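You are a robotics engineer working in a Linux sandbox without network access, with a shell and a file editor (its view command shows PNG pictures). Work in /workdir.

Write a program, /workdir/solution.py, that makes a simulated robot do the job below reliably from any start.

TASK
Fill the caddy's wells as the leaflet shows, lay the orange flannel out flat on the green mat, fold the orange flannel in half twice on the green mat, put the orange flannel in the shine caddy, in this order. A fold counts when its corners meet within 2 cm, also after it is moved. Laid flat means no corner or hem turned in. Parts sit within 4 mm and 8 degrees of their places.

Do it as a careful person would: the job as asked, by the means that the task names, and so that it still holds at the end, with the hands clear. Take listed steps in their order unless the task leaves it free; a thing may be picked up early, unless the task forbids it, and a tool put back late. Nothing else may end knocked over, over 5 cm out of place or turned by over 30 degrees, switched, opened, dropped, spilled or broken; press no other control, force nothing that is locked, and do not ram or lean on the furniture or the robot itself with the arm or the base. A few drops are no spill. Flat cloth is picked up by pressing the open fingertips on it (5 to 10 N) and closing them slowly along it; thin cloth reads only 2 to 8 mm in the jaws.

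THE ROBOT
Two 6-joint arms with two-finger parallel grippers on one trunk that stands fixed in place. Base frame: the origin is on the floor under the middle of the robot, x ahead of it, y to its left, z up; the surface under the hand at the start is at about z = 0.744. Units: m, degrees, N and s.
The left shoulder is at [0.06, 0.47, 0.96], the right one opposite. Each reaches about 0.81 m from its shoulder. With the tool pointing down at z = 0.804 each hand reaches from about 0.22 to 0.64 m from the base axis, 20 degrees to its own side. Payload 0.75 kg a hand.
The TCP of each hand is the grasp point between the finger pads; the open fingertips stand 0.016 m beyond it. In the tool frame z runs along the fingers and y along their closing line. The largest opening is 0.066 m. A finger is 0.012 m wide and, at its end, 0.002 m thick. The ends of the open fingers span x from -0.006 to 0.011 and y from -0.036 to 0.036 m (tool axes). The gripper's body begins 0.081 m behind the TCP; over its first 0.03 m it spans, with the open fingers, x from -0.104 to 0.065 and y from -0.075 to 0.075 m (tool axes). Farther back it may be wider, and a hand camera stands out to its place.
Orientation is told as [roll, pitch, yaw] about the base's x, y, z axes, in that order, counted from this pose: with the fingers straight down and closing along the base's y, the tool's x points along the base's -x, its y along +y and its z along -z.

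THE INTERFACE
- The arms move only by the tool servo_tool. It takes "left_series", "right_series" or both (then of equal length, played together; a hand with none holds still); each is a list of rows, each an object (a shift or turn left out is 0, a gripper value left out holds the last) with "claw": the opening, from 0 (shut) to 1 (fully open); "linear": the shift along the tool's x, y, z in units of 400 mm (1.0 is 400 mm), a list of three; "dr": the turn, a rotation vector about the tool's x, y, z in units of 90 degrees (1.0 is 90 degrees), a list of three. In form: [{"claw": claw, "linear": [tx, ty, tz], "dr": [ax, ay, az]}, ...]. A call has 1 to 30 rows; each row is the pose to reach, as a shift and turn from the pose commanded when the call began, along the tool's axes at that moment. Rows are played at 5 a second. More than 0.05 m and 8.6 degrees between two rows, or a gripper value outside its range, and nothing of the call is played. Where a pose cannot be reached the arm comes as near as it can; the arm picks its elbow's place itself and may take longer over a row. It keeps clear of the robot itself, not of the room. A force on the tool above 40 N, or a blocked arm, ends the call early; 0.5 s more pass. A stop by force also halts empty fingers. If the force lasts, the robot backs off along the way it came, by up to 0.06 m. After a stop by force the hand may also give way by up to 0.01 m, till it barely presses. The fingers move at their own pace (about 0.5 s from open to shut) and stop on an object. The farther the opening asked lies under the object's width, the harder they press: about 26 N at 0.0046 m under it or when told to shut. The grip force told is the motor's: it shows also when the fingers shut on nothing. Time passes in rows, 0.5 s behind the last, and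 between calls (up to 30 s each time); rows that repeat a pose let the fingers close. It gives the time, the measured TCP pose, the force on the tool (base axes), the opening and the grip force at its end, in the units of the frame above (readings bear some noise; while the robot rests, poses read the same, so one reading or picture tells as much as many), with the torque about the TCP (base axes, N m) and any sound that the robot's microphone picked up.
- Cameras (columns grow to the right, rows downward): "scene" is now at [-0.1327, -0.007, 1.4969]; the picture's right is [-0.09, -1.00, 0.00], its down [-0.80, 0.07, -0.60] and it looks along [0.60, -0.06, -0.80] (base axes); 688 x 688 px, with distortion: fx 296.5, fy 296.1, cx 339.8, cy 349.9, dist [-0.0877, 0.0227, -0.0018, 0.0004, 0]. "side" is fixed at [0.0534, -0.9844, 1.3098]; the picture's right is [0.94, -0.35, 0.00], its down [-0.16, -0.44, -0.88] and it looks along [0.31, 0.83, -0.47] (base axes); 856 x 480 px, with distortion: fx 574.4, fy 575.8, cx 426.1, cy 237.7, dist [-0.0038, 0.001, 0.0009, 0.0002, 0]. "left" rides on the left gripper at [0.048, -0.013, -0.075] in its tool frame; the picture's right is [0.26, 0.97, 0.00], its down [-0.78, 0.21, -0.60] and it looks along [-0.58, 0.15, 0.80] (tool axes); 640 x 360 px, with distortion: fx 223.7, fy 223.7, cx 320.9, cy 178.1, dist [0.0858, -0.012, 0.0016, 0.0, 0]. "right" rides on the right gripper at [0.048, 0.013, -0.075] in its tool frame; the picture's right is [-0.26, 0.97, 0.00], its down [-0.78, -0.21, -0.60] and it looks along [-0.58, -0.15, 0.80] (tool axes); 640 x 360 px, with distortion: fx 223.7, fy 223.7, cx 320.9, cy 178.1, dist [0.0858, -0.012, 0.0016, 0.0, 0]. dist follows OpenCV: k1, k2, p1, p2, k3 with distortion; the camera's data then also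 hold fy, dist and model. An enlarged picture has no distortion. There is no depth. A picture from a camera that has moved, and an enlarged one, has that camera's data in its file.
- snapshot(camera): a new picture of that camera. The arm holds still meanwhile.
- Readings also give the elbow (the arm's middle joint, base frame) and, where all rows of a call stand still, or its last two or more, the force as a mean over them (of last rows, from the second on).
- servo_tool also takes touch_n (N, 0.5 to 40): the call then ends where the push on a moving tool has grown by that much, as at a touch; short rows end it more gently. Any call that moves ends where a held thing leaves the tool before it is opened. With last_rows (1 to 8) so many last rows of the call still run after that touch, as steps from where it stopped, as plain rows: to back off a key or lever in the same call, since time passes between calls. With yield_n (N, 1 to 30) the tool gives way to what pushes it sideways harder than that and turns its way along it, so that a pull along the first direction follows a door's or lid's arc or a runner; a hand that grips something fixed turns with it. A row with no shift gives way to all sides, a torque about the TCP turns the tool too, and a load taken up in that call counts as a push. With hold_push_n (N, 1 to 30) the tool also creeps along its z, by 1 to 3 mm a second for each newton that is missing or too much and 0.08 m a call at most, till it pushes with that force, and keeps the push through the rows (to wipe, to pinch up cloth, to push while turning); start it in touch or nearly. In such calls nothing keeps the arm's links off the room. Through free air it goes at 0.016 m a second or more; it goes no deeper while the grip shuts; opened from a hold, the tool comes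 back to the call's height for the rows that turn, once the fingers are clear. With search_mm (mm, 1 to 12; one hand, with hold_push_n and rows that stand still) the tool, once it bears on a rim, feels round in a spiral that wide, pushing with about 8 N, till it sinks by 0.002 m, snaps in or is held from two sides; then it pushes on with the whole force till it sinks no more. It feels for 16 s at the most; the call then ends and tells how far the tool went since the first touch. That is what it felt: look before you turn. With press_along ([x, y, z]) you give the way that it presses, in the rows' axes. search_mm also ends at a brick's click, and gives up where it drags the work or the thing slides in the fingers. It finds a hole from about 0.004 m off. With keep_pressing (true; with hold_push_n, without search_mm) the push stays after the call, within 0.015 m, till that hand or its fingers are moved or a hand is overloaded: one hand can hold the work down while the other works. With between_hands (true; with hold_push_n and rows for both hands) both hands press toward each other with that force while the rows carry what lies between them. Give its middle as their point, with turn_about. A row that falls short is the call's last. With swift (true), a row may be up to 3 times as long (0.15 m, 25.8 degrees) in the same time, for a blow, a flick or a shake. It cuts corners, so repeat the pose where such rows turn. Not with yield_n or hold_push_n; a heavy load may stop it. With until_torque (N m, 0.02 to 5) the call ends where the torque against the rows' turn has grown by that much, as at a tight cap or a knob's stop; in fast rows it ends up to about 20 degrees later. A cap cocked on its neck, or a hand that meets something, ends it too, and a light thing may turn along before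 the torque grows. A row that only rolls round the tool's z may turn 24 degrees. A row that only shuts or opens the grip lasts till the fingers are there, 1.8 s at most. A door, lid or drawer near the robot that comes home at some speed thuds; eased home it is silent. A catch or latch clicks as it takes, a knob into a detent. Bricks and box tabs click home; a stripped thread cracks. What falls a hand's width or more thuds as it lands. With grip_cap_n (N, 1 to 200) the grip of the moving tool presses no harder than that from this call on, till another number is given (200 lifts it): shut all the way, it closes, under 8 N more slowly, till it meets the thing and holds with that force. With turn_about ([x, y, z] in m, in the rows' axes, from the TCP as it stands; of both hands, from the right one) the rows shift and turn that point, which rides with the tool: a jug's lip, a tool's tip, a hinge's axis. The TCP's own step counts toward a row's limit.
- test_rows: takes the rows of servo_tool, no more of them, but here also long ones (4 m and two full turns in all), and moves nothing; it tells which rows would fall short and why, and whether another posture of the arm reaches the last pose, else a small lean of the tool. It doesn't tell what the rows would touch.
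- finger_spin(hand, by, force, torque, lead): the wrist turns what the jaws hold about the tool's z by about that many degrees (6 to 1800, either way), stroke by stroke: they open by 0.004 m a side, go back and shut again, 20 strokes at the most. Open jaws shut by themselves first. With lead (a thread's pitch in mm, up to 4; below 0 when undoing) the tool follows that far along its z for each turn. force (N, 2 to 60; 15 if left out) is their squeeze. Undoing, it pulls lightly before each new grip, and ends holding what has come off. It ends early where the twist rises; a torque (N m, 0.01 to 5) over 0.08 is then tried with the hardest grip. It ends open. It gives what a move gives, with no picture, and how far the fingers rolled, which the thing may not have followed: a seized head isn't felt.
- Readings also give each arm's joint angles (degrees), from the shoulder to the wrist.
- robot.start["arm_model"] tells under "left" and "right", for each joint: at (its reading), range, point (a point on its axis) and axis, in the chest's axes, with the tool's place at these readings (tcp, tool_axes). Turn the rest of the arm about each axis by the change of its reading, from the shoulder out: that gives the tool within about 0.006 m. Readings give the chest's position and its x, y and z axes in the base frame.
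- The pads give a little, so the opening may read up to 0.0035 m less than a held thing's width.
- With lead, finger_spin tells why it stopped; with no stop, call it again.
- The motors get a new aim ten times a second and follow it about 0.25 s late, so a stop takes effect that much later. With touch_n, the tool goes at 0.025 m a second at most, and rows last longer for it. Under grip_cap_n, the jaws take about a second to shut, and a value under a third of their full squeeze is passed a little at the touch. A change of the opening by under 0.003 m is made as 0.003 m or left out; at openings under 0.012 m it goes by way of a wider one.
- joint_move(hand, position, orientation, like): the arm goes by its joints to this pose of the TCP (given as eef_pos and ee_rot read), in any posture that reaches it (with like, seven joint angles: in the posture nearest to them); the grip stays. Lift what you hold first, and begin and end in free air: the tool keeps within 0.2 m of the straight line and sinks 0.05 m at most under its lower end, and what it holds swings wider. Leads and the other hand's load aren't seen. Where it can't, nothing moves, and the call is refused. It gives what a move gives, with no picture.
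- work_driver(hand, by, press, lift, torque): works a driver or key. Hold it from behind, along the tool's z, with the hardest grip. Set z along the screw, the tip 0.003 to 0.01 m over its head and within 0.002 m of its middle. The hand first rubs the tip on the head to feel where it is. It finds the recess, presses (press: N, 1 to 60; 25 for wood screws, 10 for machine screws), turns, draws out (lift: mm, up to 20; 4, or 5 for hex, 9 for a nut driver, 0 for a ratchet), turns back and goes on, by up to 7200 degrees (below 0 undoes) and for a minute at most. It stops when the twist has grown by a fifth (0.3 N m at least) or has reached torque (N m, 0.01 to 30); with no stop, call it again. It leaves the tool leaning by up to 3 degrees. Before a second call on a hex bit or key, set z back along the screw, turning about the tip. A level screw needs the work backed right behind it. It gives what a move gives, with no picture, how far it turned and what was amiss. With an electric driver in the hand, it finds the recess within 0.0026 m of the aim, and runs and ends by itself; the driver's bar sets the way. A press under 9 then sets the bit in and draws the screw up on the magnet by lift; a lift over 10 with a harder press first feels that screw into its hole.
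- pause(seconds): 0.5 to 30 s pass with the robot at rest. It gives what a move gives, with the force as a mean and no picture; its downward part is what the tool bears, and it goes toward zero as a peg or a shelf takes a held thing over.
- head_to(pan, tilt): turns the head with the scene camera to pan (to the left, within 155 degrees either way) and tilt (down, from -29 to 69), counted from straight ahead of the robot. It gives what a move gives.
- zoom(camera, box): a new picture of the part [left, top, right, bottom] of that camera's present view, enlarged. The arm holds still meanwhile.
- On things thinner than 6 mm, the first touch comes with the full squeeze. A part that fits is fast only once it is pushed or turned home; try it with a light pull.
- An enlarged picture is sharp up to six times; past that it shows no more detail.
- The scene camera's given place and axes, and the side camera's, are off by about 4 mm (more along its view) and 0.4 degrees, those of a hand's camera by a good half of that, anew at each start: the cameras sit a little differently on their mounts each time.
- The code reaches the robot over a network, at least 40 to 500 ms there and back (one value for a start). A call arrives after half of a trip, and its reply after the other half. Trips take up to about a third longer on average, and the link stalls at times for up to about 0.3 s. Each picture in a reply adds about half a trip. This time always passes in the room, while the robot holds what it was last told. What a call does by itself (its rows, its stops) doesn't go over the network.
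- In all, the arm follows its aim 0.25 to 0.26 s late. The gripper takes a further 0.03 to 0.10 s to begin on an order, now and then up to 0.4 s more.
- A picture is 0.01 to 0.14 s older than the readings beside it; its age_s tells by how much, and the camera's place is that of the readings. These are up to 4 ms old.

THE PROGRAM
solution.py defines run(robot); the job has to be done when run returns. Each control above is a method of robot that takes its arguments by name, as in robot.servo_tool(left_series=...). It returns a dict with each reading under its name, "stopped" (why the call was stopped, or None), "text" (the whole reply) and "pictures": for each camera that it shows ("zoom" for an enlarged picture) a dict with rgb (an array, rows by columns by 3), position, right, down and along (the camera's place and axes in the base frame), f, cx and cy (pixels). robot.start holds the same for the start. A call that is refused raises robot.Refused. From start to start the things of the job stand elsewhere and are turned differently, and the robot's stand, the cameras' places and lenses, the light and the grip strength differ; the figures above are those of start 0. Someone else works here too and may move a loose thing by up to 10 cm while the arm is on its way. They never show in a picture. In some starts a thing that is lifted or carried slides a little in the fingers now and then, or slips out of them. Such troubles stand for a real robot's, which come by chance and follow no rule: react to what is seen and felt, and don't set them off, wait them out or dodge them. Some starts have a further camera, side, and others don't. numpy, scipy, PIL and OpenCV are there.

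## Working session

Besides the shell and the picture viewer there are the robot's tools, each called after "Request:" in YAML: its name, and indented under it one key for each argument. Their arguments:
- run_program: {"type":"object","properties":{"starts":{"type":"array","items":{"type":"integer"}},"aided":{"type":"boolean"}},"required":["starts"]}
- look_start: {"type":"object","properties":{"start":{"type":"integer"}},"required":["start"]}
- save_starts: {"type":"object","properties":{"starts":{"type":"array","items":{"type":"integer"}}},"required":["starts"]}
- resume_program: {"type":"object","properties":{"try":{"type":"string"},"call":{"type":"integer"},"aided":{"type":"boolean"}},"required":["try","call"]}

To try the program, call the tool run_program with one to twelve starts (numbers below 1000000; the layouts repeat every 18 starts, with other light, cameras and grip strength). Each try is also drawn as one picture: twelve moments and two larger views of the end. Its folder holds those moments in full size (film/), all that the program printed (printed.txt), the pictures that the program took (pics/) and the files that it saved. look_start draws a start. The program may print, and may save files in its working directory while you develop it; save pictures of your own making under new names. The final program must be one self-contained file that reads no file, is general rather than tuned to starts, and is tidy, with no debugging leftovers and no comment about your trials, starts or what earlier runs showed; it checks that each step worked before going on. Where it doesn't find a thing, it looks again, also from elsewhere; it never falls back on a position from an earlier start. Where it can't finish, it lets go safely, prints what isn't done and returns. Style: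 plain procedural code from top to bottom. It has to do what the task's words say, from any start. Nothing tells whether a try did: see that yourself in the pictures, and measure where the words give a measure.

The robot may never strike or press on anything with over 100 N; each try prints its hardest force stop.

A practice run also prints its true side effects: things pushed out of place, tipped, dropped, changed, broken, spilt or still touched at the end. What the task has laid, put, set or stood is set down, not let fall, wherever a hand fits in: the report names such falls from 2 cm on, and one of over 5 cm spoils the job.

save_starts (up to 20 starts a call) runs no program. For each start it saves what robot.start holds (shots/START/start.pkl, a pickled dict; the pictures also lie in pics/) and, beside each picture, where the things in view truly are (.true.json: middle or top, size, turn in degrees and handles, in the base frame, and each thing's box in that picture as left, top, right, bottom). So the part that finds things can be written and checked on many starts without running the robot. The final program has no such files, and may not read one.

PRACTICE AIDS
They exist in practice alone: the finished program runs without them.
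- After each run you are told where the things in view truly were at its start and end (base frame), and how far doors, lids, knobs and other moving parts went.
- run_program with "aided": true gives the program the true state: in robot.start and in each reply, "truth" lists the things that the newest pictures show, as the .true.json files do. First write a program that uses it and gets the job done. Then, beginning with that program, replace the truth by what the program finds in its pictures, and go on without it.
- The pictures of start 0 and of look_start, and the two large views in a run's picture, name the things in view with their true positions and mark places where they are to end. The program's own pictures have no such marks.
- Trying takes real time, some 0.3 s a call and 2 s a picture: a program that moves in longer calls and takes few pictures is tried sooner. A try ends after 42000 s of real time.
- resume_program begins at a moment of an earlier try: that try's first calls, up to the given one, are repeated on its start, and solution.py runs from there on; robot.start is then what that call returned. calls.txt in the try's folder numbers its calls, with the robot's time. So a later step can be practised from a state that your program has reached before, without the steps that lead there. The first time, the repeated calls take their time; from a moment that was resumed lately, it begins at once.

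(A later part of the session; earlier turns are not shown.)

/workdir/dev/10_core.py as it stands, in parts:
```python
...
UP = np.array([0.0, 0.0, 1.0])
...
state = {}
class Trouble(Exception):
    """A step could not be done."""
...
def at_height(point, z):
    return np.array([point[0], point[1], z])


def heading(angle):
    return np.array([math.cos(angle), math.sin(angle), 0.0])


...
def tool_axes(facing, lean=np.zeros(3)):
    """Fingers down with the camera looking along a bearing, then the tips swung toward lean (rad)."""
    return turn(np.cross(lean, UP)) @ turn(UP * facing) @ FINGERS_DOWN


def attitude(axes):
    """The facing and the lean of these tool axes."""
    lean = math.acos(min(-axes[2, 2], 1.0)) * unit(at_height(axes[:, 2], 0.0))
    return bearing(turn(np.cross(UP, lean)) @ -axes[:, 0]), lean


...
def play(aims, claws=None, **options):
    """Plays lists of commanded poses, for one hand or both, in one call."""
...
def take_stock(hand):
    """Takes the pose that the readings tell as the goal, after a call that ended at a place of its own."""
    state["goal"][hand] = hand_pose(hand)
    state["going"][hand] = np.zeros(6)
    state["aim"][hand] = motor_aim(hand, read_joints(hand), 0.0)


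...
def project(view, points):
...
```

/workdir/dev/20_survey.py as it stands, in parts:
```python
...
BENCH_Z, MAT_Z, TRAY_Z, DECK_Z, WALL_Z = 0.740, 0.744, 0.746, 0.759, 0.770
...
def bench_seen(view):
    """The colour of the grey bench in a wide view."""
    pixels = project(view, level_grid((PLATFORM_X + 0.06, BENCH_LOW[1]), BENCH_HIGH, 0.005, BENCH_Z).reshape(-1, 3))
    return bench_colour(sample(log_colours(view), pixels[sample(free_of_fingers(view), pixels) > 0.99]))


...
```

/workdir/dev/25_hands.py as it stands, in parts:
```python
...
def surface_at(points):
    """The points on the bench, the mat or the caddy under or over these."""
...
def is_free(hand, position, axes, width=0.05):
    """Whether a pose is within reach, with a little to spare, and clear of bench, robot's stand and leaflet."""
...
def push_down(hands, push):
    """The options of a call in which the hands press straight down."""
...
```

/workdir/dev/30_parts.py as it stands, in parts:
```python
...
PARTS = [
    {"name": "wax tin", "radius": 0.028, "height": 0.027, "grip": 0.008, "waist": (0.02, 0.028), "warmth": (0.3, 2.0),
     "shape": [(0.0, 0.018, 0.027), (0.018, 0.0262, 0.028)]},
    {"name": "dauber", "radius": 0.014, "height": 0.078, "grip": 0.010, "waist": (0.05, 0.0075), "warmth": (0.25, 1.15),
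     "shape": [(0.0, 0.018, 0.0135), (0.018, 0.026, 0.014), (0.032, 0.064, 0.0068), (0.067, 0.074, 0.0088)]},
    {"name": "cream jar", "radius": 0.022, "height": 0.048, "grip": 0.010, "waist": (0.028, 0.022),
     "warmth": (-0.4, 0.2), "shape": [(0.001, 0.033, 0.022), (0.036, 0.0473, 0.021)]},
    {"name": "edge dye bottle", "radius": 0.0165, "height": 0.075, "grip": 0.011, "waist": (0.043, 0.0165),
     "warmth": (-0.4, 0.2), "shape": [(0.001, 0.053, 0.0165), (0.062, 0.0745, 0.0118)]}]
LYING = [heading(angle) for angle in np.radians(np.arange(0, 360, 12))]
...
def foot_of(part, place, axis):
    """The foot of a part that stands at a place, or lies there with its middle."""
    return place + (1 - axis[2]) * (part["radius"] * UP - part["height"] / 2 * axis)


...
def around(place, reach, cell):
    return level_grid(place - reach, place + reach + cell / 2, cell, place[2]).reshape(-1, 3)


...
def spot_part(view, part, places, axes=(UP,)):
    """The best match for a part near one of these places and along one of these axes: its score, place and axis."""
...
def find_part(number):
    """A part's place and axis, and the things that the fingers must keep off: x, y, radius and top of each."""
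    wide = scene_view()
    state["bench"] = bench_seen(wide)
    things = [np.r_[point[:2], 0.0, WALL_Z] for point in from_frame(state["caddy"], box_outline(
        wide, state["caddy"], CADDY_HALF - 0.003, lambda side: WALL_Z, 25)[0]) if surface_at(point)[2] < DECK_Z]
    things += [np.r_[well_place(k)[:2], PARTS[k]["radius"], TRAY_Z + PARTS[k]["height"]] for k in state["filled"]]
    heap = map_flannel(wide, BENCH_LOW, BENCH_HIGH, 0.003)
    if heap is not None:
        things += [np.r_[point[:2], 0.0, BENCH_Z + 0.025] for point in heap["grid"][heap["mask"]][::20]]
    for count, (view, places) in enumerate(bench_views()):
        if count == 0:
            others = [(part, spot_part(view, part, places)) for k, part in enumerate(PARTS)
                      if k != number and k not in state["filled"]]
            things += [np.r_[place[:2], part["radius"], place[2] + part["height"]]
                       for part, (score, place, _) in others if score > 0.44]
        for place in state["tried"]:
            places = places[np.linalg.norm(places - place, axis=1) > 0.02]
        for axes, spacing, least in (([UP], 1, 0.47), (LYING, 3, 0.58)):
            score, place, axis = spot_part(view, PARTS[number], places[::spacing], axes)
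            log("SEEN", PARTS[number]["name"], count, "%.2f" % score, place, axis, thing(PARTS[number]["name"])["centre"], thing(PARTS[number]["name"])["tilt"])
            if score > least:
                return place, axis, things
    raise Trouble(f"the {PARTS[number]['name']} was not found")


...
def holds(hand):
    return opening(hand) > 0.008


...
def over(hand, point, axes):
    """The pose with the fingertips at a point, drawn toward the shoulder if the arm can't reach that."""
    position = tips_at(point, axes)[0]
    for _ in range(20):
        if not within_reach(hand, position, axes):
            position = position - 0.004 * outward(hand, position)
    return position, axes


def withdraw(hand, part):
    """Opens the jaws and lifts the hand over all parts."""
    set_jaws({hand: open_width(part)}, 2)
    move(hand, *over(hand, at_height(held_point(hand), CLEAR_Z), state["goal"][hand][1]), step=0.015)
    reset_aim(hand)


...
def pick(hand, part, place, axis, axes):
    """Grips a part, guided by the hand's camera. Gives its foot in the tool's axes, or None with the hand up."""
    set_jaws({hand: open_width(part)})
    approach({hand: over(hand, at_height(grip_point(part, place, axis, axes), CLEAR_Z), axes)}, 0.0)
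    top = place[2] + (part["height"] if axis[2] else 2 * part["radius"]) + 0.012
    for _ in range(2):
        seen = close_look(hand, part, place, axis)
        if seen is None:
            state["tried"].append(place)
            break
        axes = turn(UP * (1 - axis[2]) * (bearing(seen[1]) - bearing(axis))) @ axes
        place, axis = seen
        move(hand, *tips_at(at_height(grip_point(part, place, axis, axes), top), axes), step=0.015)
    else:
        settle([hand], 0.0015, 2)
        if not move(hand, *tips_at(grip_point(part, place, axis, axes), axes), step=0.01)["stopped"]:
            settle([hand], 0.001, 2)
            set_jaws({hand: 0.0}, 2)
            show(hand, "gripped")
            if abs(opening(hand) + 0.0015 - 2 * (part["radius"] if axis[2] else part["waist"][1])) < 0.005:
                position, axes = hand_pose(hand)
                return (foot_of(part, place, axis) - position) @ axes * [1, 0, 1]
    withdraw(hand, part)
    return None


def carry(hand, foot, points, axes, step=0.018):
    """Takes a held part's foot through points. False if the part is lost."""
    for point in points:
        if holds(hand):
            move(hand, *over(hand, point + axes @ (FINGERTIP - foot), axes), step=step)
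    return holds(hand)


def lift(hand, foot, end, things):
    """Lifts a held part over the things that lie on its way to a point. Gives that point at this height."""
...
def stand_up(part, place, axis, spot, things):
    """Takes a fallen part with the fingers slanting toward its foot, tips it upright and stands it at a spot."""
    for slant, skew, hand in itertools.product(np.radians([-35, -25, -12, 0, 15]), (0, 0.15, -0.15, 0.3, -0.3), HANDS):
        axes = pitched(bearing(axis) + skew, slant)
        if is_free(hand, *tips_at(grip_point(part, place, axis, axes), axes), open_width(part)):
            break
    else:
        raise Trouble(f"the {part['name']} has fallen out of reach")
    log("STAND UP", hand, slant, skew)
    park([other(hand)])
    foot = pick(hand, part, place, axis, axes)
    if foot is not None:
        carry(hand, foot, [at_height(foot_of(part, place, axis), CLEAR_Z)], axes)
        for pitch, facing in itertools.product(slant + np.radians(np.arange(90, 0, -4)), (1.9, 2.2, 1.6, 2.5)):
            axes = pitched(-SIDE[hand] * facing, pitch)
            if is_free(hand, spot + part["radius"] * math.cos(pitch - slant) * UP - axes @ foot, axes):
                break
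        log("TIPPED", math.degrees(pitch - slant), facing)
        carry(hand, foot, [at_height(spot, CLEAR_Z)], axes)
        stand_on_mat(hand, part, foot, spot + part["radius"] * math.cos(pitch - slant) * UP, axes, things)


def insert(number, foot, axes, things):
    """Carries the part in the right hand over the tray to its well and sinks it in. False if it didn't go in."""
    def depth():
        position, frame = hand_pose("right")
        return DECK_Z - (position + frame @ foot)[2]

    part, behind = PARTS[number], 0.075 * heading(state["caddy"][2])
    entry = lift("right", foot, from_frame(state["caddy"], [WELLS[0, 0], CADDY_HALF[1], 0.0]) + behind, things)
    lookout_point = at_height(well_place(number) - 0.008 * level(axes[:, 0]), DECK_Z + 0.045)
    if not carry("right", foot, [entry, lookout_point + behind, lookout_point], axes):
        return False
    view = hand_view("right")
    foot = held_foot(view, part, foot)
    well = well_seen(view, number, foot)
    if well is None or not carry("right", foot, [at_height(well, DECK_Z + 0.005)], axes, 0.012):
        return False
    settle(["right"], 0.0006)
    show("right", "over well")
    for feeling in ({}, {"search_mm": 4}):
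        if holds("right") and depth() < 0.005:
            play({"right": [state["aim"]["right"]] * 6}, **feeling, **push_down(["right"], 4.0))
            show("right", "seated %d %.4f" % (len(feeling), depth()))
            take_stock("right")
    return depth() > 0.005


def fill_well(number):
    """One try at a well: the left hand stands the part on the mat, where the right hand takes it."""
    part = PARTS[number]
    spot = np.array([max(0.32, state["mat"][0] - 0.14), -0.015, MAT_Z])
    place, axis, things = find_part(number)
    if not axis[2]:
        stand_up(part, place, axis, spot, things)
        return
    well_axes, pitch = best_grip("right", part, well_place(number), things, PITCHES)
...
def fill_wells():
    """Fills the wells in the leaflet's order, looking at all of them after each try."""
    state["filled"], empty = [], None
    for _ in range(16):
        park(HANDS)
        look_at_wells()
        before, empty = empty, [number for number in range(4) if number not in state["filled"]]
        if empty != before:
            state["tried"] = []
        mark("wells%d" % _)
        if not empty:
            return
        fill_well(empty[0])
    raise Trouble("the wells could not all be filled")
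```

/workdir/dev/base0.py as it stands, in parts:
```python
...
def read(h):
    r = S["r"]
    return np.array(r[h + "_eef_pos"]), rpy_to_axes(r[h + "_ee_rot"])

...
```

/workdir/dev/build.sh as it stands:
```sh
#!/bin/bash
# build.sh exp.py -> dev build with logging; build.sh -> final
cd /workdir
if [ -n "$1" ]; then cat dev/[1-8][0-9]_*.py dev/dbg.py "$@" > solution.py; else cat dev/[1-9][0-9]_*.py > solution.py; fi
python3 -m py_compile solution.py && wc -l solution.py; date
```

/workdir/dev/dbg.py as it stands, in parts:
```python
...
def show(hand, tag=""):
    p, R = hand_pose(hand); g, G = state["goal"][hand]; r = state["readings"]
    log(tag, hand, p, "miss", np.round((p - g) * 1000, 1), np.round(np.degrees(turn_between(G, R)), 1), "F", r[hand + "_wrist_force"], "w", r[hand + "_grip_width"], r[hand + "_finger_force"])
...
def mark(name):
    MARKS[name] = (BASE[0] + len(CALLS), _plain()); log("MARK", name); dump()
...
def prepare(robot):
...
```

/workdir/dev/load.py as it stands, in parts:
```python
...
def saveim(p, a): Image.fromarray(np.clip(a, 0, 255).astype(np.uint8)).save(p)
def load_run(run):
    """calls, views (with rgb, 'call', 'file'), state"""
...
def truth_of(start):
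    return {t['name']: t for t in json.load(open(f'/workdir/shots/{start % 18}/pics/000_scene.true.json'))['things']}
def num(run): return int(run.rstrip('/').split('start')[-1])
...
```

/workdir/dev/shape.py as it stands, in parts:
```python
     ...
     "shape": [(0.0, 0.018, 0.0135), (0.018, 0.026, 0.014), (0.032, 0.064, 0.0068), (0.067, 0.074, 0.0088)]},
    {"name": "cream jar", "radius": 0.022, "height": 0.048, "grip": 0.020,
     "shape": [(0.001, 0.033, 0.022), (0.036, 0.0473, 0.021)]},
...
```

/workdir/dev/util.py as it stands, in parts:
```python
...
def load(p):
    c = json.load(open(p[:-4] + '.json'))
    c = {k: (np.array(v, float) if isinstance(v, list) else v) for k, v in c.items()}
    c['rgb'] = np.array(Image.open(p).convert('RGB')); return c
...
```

```bash
cd /workdir && python3 - <<'E'
p='dev/30_parts.py'; s=open(p).read()
def rep(a,b):
    global s
    assert s.count(a)==1,(a,s.count(a)); s=s.replace(a,b)
rep('"grip": 0.008','"grip": 0.010'); rep('"height": 0.078, "grip": 0.010','"height": 0.078, "grip": 0.018')
rep('"height": 0.048, "grip": 0.010','"height": 0.048, "grip": 0.018'); rep('"grip": 0.011','"grip": 0.020')
a=s.index('    for feeling in ({}, {"search_mm": 4}):'); b=s.index('def fill_well(number)')
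s=s[:a]+'''    carry("right", foot, [at_height(well, DECK_Z - 0.0045)], axes, 0.002)
    show("right", "tried %.4f" % depth())
    deepest = min(part["grip"] - 0.004, DECK_Z - TRAY_Z - 0.001)  # the fingertips must stay out of the well
    if depth() > 0.004 and state["readings"]["right_wrist_force"][2] < 9.0:
        carry("right", foot, [at_height(well, DECK_Z - deepest)], axes, 0.003)
    elif holds("right") and deepest > 0.01:
        play({"right": [state["aim"]["right"]] * 3}, search_mm=4, **push_down(["right"], 6.0))
        take_stock("right")
    show("right", "seated %.4f" % depth())
    return depth() > deepest - 0.0045 + 0.003 * (deepest < 0.01)


'''+s[b:]
rep("return depth() > deepest - 0.0045 + 0.003 * (deepest < 0.01)","return depth() > 0.65 * deepest")
rep("for axes, spacing, least in (([UP], 1, 0.47), (LYING, 3, 0.58)):","for axes, least in (([UP], 0.47), (LYING, 0.58)):")
rep("places[::spacing]","places")
open(p,'w').write(s)
E
cat > dev/t27.py <<'E'
exec(open('/workdir/dev/load.py').read())
import time
def log(*a): pass
tiles=[]
for run in sorted(glob.glob('runs/02[789]_start*')):
    calls, views, st = load_run(run); state.update(st); last=None
    t0=truth_of(num(run)); off=np.r_[st['mat'][:2]-t0['green mat']['top'][:2],0]
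    for v in views:
        if 'dist' in v and np.any(v['dist']) and 'hand' not in v: state['bench']=bench_seen(v); continue
        for part in PARTS:
            t=v['truth'].get(part['name'])
            if not t or not 60<t['tilt']<120: continue
            c=np.array(t['centre'])+off; p=project(v,c); h,w=v['rgb'].shape[:2]; d=np.linalg.norm(c-v['position'])
            if not(20<p[0]<w-20 and 20<p[1]<h-20) or ('hand' in v and d>.25): continue
            key=(run,part['name'],tuple(np.round(c,2)),tuple(np.round(p/10)))
            if key in [k for k,_ in tiles]: continue
            if 'hand' in v: state['bench']=bench_seen(v)
            sc,pl,ax=spot_part(v,part,surface_at(around(c,0.02,0.003)),LYING)
            print(len(tiles),run,v['call'],v.get('hand'),part['name'],'%.2f'%sc,np.round(1000*(pl-c)[:2]),ax[:2],t['tilt'])
            r=v['f']*0.06/d; im=v['rgb'].copy()
            f=foot_of(part,pl,ax); a,b=project(v,np.array([f,f+part['height']*ax])).astype(int)
            cv2.circle(im,tuple(map(int,a)),2,(255,0,0),-1); cv2.circle(im,tuple(map(int,b)),2,(0,255,0),-1)
            tiles.append((key,np.array(Image.fromarray(im).crop([int(a) for a in (p[0]-r,p[1]-r,p[0]+r,p[1]+r)]).resize((200,200),Image.BICUBIC))))
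ims=[t for _,t in tiles]
while len(ims)%6: ims.append(0*ims[0])
saveim('pics/m.png',np.concatenate([np.concatenate(ims[i:i+6],1) for i in range(0,len(ims),6)]))
E
python3 dev/t27.py
```

```text
0 runs/027_start22 206 None dauber 0.34 [ 1. -2.] [0.1392 0.9903] 71
1 runs/027_start24 166 None cream jar 0.81 [ 0. -0.] [0.866 0.5  ] 90
2 runs/027_start24 169 left cream jar 0.73 [-1. -1.] [0.8829 0.4695] 90
3 runs/027_start24 171 left cream jar 0.77 [-0. -1.] [0.866 0.5  ] 90
4 runs/027_start24 184 None cream jar 0.80 [0. 0.] [0.829  0.5592] 90
5 runs/027_start24 187 left cream jar 0.70 [-1. -1.] [0.848  0.5299] 90
6 runs/027_start24 189 left cream jar 0.77 [-1. -0.] [0.848  0.5299] 90
7 runs/027_start24 198 left cream jar 0.69 [-1. -1.] [0.866 0.5  ] 90
8 runs/027_start26 161 None cream jar 0.80 [ 1. -0.] [-0.9903  0.1392] 90
9 runs/027_start26 164 left cream jar 0.73 [ 1. -1.] [-0.9903  0.1392] 90
10 runs/027_start26 173 left cream jar 0.71 [ 1. -0.] [-0.9903  0.1392] 90
11 runs/027_start26 208 right cream jar 0.12 [  5. -12.] [0.309  0.9511] 90
12 runs/027_start26 210 right cream jar 0.09 [ 21. -20.] [-0.5299  0.848 ] 90
13 runs/029_start14 109 None wax tin 0.48 [-6. 12.] [ 0.1045 -0.9945] 77
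14 runs/029_start14 109 None dauber 0.48 [ 4. -2.] [ 0.9994 -0.0349] 106
15 runs/029_start14 112 None wax tin 0.49 [-3. -6.] [-0.1045  0.9945] 77
16 runs/029_start14 112 None dauber 0.49 [ 4. -2.] [ 0.9994 -0.0349] 106
17 runs/029_start14 121 right wax tin 0.66 [ -5. -14.] [ 0.1392 -0.9903] 77
18 runs/029_start22 187 None cream jar 0.68 [ 2. -0.] [0.1736 0.9848] 90
19 runs/029_start22 190 right cream jar 0.75 [ 1. -0.] [0.2079 0.9781] 90
```

View /workdir/pics/m.png

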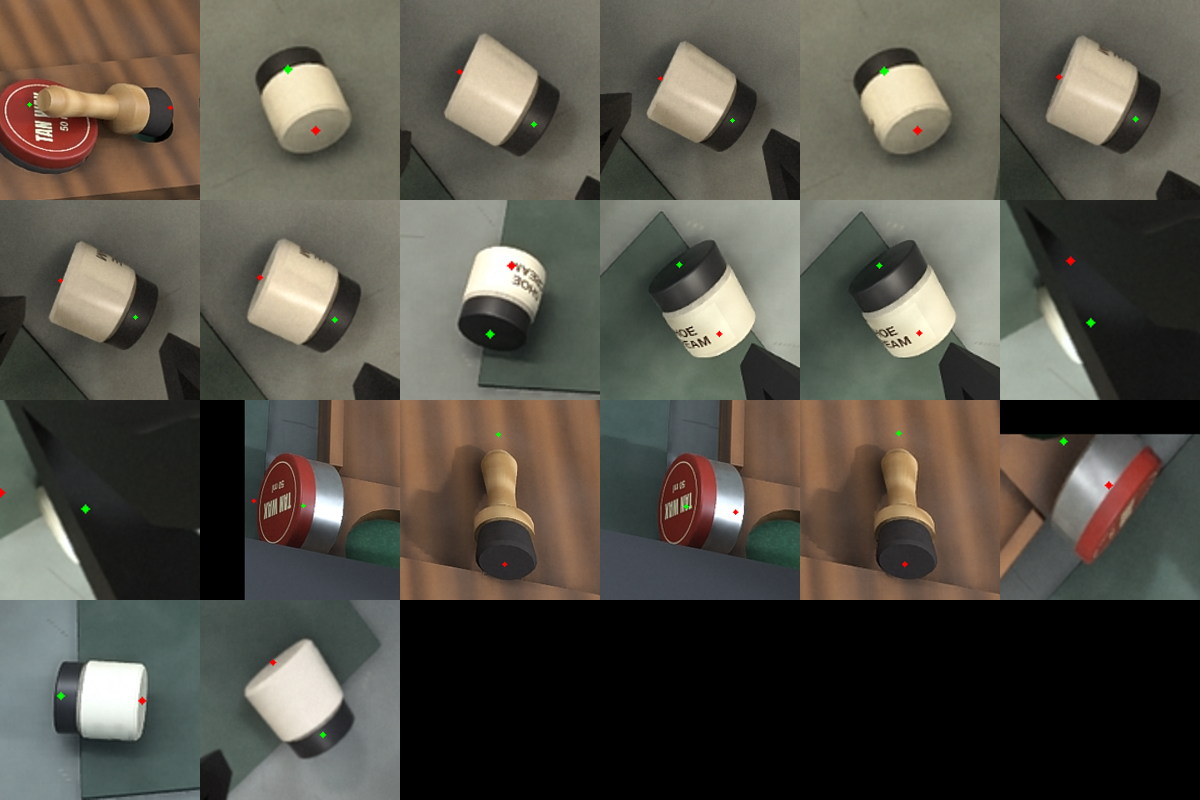

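```bash
cd /workdir && python3 - <<'E'
p='dev/30_parts.py'; s=open(p).read()
def rep(a,b):
    global s
    assert s.count(a)==1,(a,s.count(a)); s=s.replace(a,b)
rep('''        for place in state["tried"]:
            places = places[np.linalg.norm(places - place, axis=1) > 0.02]
        for axes, least in (([UP], 0.47), (LYING, 0.58)):
            score, place, axis = spot_part(view, PARTS[number], places, axes)
''','''        for axes, least in (([UP], 0.47), (LYING, 0.52)):
            doubted = state["doubted"].setdefault((number, count, len(axes)), [])
            fresh = np.all(np.linalg.norm(places[:, None] - np.reshape(doubted, (-1, 3)), axis=2) > 0.02, 1)
            score, place, axis = spot_part(view, PARTS[number], places[fresh], axes)
''')
rep('''            if score > least:
                return place''','''            if score > least:
                if score < least + 0.13:
                    doubted.append(place)
                return place''')
rep('''            state["tried"].append(place)
''','')
rep('''    state["filled"], empty = [], None
''','''    state["filled"], state["doubted"] = [], {}
''')
rep('''        before, empty = empty, [number for number in range(4) if number not in state["filled"]]
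        if empty != before:
            state["tried"] = []
''','''        empty = [number for number in range(4) if number not in state["filled"]]
''')
rep('''        raise Trouble(f"the {part['name']} has fallen out of reach")
''','''        return
''')
rep("for _ in range(16):","for _ in range(20):")
open(p,'w').write(s)
E
cat > dev/e19.py <<'E'

_stand = stand_on_mat
TOPPLED = []
def stand_on_mat(hand, part, foot, spot, axes, things):
    if part["name"] in TOPPLED or part["name"] == "wax tin" and state["mat"][0] > 0.42:
        return _stand(hand, part, foot, spot, axes, things)
    TOPPLED.append(part["name"])
    rng = np.random.default_rng(int(state["lens"]["f"] * 100) + len(TOPPLED))
    spot = spot + [rng.uniform(-0.02, 0.08), rng.uniform(-0.03, 0.12), 0]
    carry(hand, foot, [lift(hand, foot, spot, things)], axes)
    for _ in range(200):
        lean = 0.95 * heading(rng.uniform(0, 6.3))
        tilted = tool_axes(attitude(axes)[0], lean)
        if is_free(hand, spot + 0.035 * UP - tilted @ foot, tilted): break
    carry(hand, foot, [spot + 0.08 * UP, spot + 0.035 * UP], tilted)
    withdraw(hand, part)
    log("TOPPLED", part["name"])
    return False

@guarded
def run(robot):
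    prepare(robot)
    try:
        fill_wells()
    except Trouble as e:
        log("TROUBLE", e)
    mark("filled")
E
dev/build.sh dev/_cache.py dev/e19.py
```

```text
1868 solution.py
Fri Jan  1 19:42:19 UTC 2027
```

Request:
run_program:
  starts: [22,14,12,5]
  aided: true

```text
start 22: the program ran to its end; ended at 187 s after 103 calls; force stops 0; side effects: caddy dauber on the floor; picture: runs/030_start22/film.png
truly, at the start (base frame, m): wax tin middle [0.343, 0.172, 0.753], turned 34.0 degrees; dauber middle [0.35, 0.304, 0.779], turned 171.0 degrees; cream jar middle [0.47, 0.357, 0.764], turned -118.0 degrees; edge dye bottle middle [0.453, 0.156, 0.777], turned -59.0 degrees; orange flannel middle [0.635, 0.193, 0.757], its own corners [[0.657, 0.172, 0.741], [0.649, 0.104, 0.758], [0.65, 0.091, 0.761], [0.579, 0.271, 0.741]], 29% lying open; green mat top [0.495, -0.135, 0.744], turned -90.0 degrees; caddy top [0.525, -0.46, 0.746], turned -90.0 degrees; steel shank middle [0.43, 0.473, 0.76], turned 0.0 degrees; heel dowel middle [0.522, 0.475, 0.769], turned 0.0 degrees; heel dowel middle [0.567, 0.475, 0.769], turned 0.0 degrees; rubber top piece middle [0.394, 0.535, 0.762], turned 0.0 degrees; cork filler middle [0.497, 0.536, 0.76], turned 0.0 degrees
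truly, at the end (base frame, m): wax tin middle [0.383, -0.376, 0.759], turned -19.0 degrees; dauber middle [0.201, 0.133, 0.012], turned -77.0 degrees; cream jar middle [0.47, 0.357, 0.764], turned -118.0 degrees; edge dye bottle middle [0.453, 0.156, 0.777], turned -59.0 degrees; orange flannel middle [0.635, 0.193, 0.757], its own corners [[0.657, 0.172, 0.741], [0.649, 0.104, 0.758], [0.65, 0.091, 0.761], [0.579, 0.271, 0.741]], 29% lying open; green mat top [0.495, -0.135, 0.744], turned -90.0 degrees; caddy top [0.525, -0.46, 0.746], turned -90.0 degrees; shine caddy middle [0.485, -0.46, 0.756], turned -90.0 degrees; dark heel lift middle [0.394, 0.623, 0.761], turned 0.0 degrees; rubber top piece middle [0.394, 0.535, 0.762], turned 0.0 degrees; steel shank middle [0.43, 0.473, 0.76], turned 0.0 degrees; dark heel lift middle [0.494, 0.623, 0.761], turned 0.0 degrees; cork filler middle [0.497, 0.536, 0.76], turned 0.0 degrees; leather sole middle [0.495, 0.723, 0.768], turned 0.0 degrees; parts board middle [0.495, 0.615, 0.756], turned -90.0 degrees; leaflet middle [0.772, -0.28, 0.873], turned -89.0 degrees

start 14: the program ran to its end; ended at 1291 s after 444 calls; force stops 0; side effects: none; picture: runs/030_start14/film.png
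truly, at the start (base frame, m): wax tin middle [0.238, 0.553, 0.753], turned 164.0 degrees; dauber middle [0.225, 0.315, 0.779], turned -136.0 degrees; cream jar middle [0.325, 0.525, 0.764], turned -42.0 degrees; edge dye bottle middle [0.285, 0.388, 0.777], turned -92.0 degrees; orange flannel middle [0.476, 0.44, 0.755], its own corners [[0.515, 0.427, 0.741], [0.477, 0.344, 0.741], [0.482, 0.336, 0.743], [0.403, 0.479, 0.742]], 37% lying open; green mat top [0.345, 0.065, 0.744], turned -90.0 degrees; caddy top [0.375, -0.26, 0.746], turned -90.0 degrees; shine caddy middle [0.335, -0.26, 0.756], turned -90.0 degrees; leaflet middle [0.627, -0.01, 0.873], turned -94.0 degrees; heel dowel middle [0.372, 0.675, 0.769], turned 0.0 degrees; heel dowel middle [0.417, 0.675, 0.769], turned 0.0 degrees; steel shank middle [0.28, 0.673, 0.76], turned 0.0 degrees; cork filler middle [0.347, 0.736, 0.76], turned 0.0 degrees
truly, at the end (base frame, m): wax tin middle [0.3, -0.105, 0.771], turned -147.0 degrees; dauber middle [0.225, 0.315, 0.779], turned -136.0 degrees; cream jar middle [0.325, 0.525, 0.764], turned -42.0 degrees; edge dye bottle middle [0.285, 0.388, 0.777], turned -92.0 degrees; orange flannel middle [0.476, 0.44, 0.755], its own corners [[0.515, 0.427, 0.741], [0.477, 0.344, 0.741], [0.482, 0.336, 0.743], [0.403, 0.479, 0.742]], 37% lying open; green mat top [0.345, 0.065, 0.744], turned -90.0 degrees; caddy top [0.375, -0.26, 0.746], turned -90.0 degrees; shine caddy middle [0.335, -0.26, 0.756], turned -90.0 degrees; steel shank middle [0.28, 0.673, 0.76], turned 0.0 degrees; heel dowel middle [0.372, 0.675, 0.769], turned 0.0 degrees; leaflet middle [0.627, -0.01, 0.873], turned -94.0 degrees; rubber top piece middle [0.244, 0.735, 0.762], turned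 0.0 degrees; heel dowel middle [0.417, 0.675, 0.769], turned 0.0 degrees; cork filler middle [0.347, 0.736, 0.76], turned 0.0 degrees; toe plate middle [0.441, 0.735, 0.761], turned 0.0 degrees; dark heel lift middle [0.244, 0.823, 0.761], turned 0.0 degrees

start 12: the program ran to its end; ended at 251 s after 120 calls; force stops 0; side effects: none; picture: runs/030_start12/film.png
truly, at the start (base frame, m): wax tin middle [0.24, 0.217, 0.753], turned 143.0 degrees; dauber middle [0.265, 0.424, 0.779], turned 169.0 degrees; cream jar middle [0.317, 0.267, 0.764], turned -90.0 degrees; edge dye bottle middle [0.333, 0.174, 0.777], turned -100.0 degrees; orange flannel middle [0.496, 0.279, 0.756], its own corners [[0.525, 0.268, 0.741], [0.498, 0.177, 0.741], [0.547, 0.194, 0.744], [0.43, 0.31, 0.741]], 29% lying open; green mat top [0.395, -0.085, 0.744], turned -90.0 degrees; caddy top [0.425, -0.41, 0.746], turned -90.0 degrees; steel shank middle [0.33, 0.523, 0.76], turned 0.0 degrees; heel dowel middle [0.423, 0.525, 0.769], turned 0.0 degrees; heel dowel middle [0.468, 0.525, 0.769], turned 0.0 degrees; cork filler middle [0.397, 0.586, 0.76], turned 0.0 degrees; rubber top piece middle [0.294, 0.585, 0.762], turned 0.0 degrees
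truly, at the end (base frame, m): wax tin middle [0.284, -0.326, 0.759], turned 98.0 degrees; dauber middle [0.341, 0.141, 0.752], turned 10.0 degrees; cream jar middle [0.317, 0.267, 0.764], turned -90.0 degrees; edge dye bottle middle [0.333, 0.174, 0.777], turned -100.0 degrees; orange flannel middle [0.496, 0.279, 0.756], its own corners [[0.525, 0.268, 0.741], [0.498, 0.177, 0.741], [0.547, 0.194, 0.744], [0.43, 0.31, 0.741]], 29% lying open; green mat top [0.395, -0.085, 0.744], turned -90.0 degrees; caddy top [0.425, -0.41, 0.746], turned -90.0 degrees; shine caddy middle [0.385, -0.41, 0.756], turned -90.0 degrees; rubber top piece middle [0.294, 0.585, 0.762], turned 0.0 degrees; dark heel lift middle [0.294, 0.673, 0.761], turned 0.0 degrees; dark heel lift middle [0.394, 0.673, 0.761], turned 0.0 degrees; cork filler middle [0.397, 0.586, 0.76], turned 0.0 degrees; steel shank middle [0.33, 0.523, 0.76], turned 0.0 degrees; parts board middle [0.395, 0.665, 0.756], turned -90.0 degrees; heel dowel middle [0.423, 0.525, 0.769], turned 0.0 degrees; leather sole middle [0.395, 0.773, 0.768], turned 0.0 degrees

start 5: the program ran to its end; ended at 191 s after 105 calls; force stops 0; side effects: none; picture: runs/030_start5/film.png
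truly, at the start (base frame, m): wax tin middle [0.352, 0.513, 0.753], turned 90.0 degrees; dauber middle [0.337, 0.302, 0.779], turned -141.0 degrees; cream jar middle [0.345, 0.402, 0.764], turned -33.0 degrees; edge dye bottle middle [0.435, 0.313, 0.777], turned 137.0 degrees; orange flannel middle [0.593, 0.403, 0.756], its own corners [[0.616, 0.38, 0.741], [0.583, 0.298, 0.741], [0.624, 0.305, 0.742], [0.514, 0.458, 0.741]], 32% lying open; green mat top [0.445, 0.065, 0.744], turned -90.0 degrees; caddy top [0.475, -0.26, 0.746], turned -90.0 degrees; shine caddy middle [0.435, -0.26, 0.756], turned -90.0 degrees; steel shank middle [0.38, 0.673, 0.76], turned 0.0 degrees; heel dowel middle [0.473, 0.675, 0.769], turned 0.0 degrees; heel dowel middle [0.518, 0.675, 0.769], turned 0.0 degrees
truly, at the end (base frame, m): wax tin middle [0.332, -0.177, 0.759], turned 7.0 degrees; dauber middle [0.342, 0.155, 0.756], turned -164.0 degrees; cream jar middle [0.345, 0.402, 0.764], turned -33.0 degrees; edge dye bottle middle [0.435, 0.313, 0.777], turned 137.0 degrees; orange flannel middle [0.593, 0.403, 0.756], its own corners [[0.616, 0.38, 0.741], [0.583, 0.298, 0.741], [0.624, 0.305, 0.742], [0.514, 0.458, 0.741]], 32% lying open; green mat top [0.445, 0.065, 0.744], turned -90.0 degrees; caddy top [0.474, -0.259, 0.746], turned -90.0 degrees; shine caddy middle [0.434, -0.259, 0.756], turned -90.0 degrees; steel shank middle [0.38, 0.673, 0.76], turned 0.0 degrees; rubber top piece middle [0.344, 0.735, 0.762], turned 0.0 degrees; heel dowel middle [0.473, 0.675, 0.769], turned 0.0 degrees; cork filler middle [0.447, 0.736, 0.76], turned 0.0 degrees; dark heel lift middle [0.344, 0.823, 0.761], turned 0.0 degrees; heel dowel middle [0.518, 0.675, 0.769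], turned 0.0 degrees; dark heel lift middle [0.444, 0.823, 0.761], turned 0.0 degrees; leaflet middle [0.735, -0.053, 0.873], turned -93.0 degrees
```

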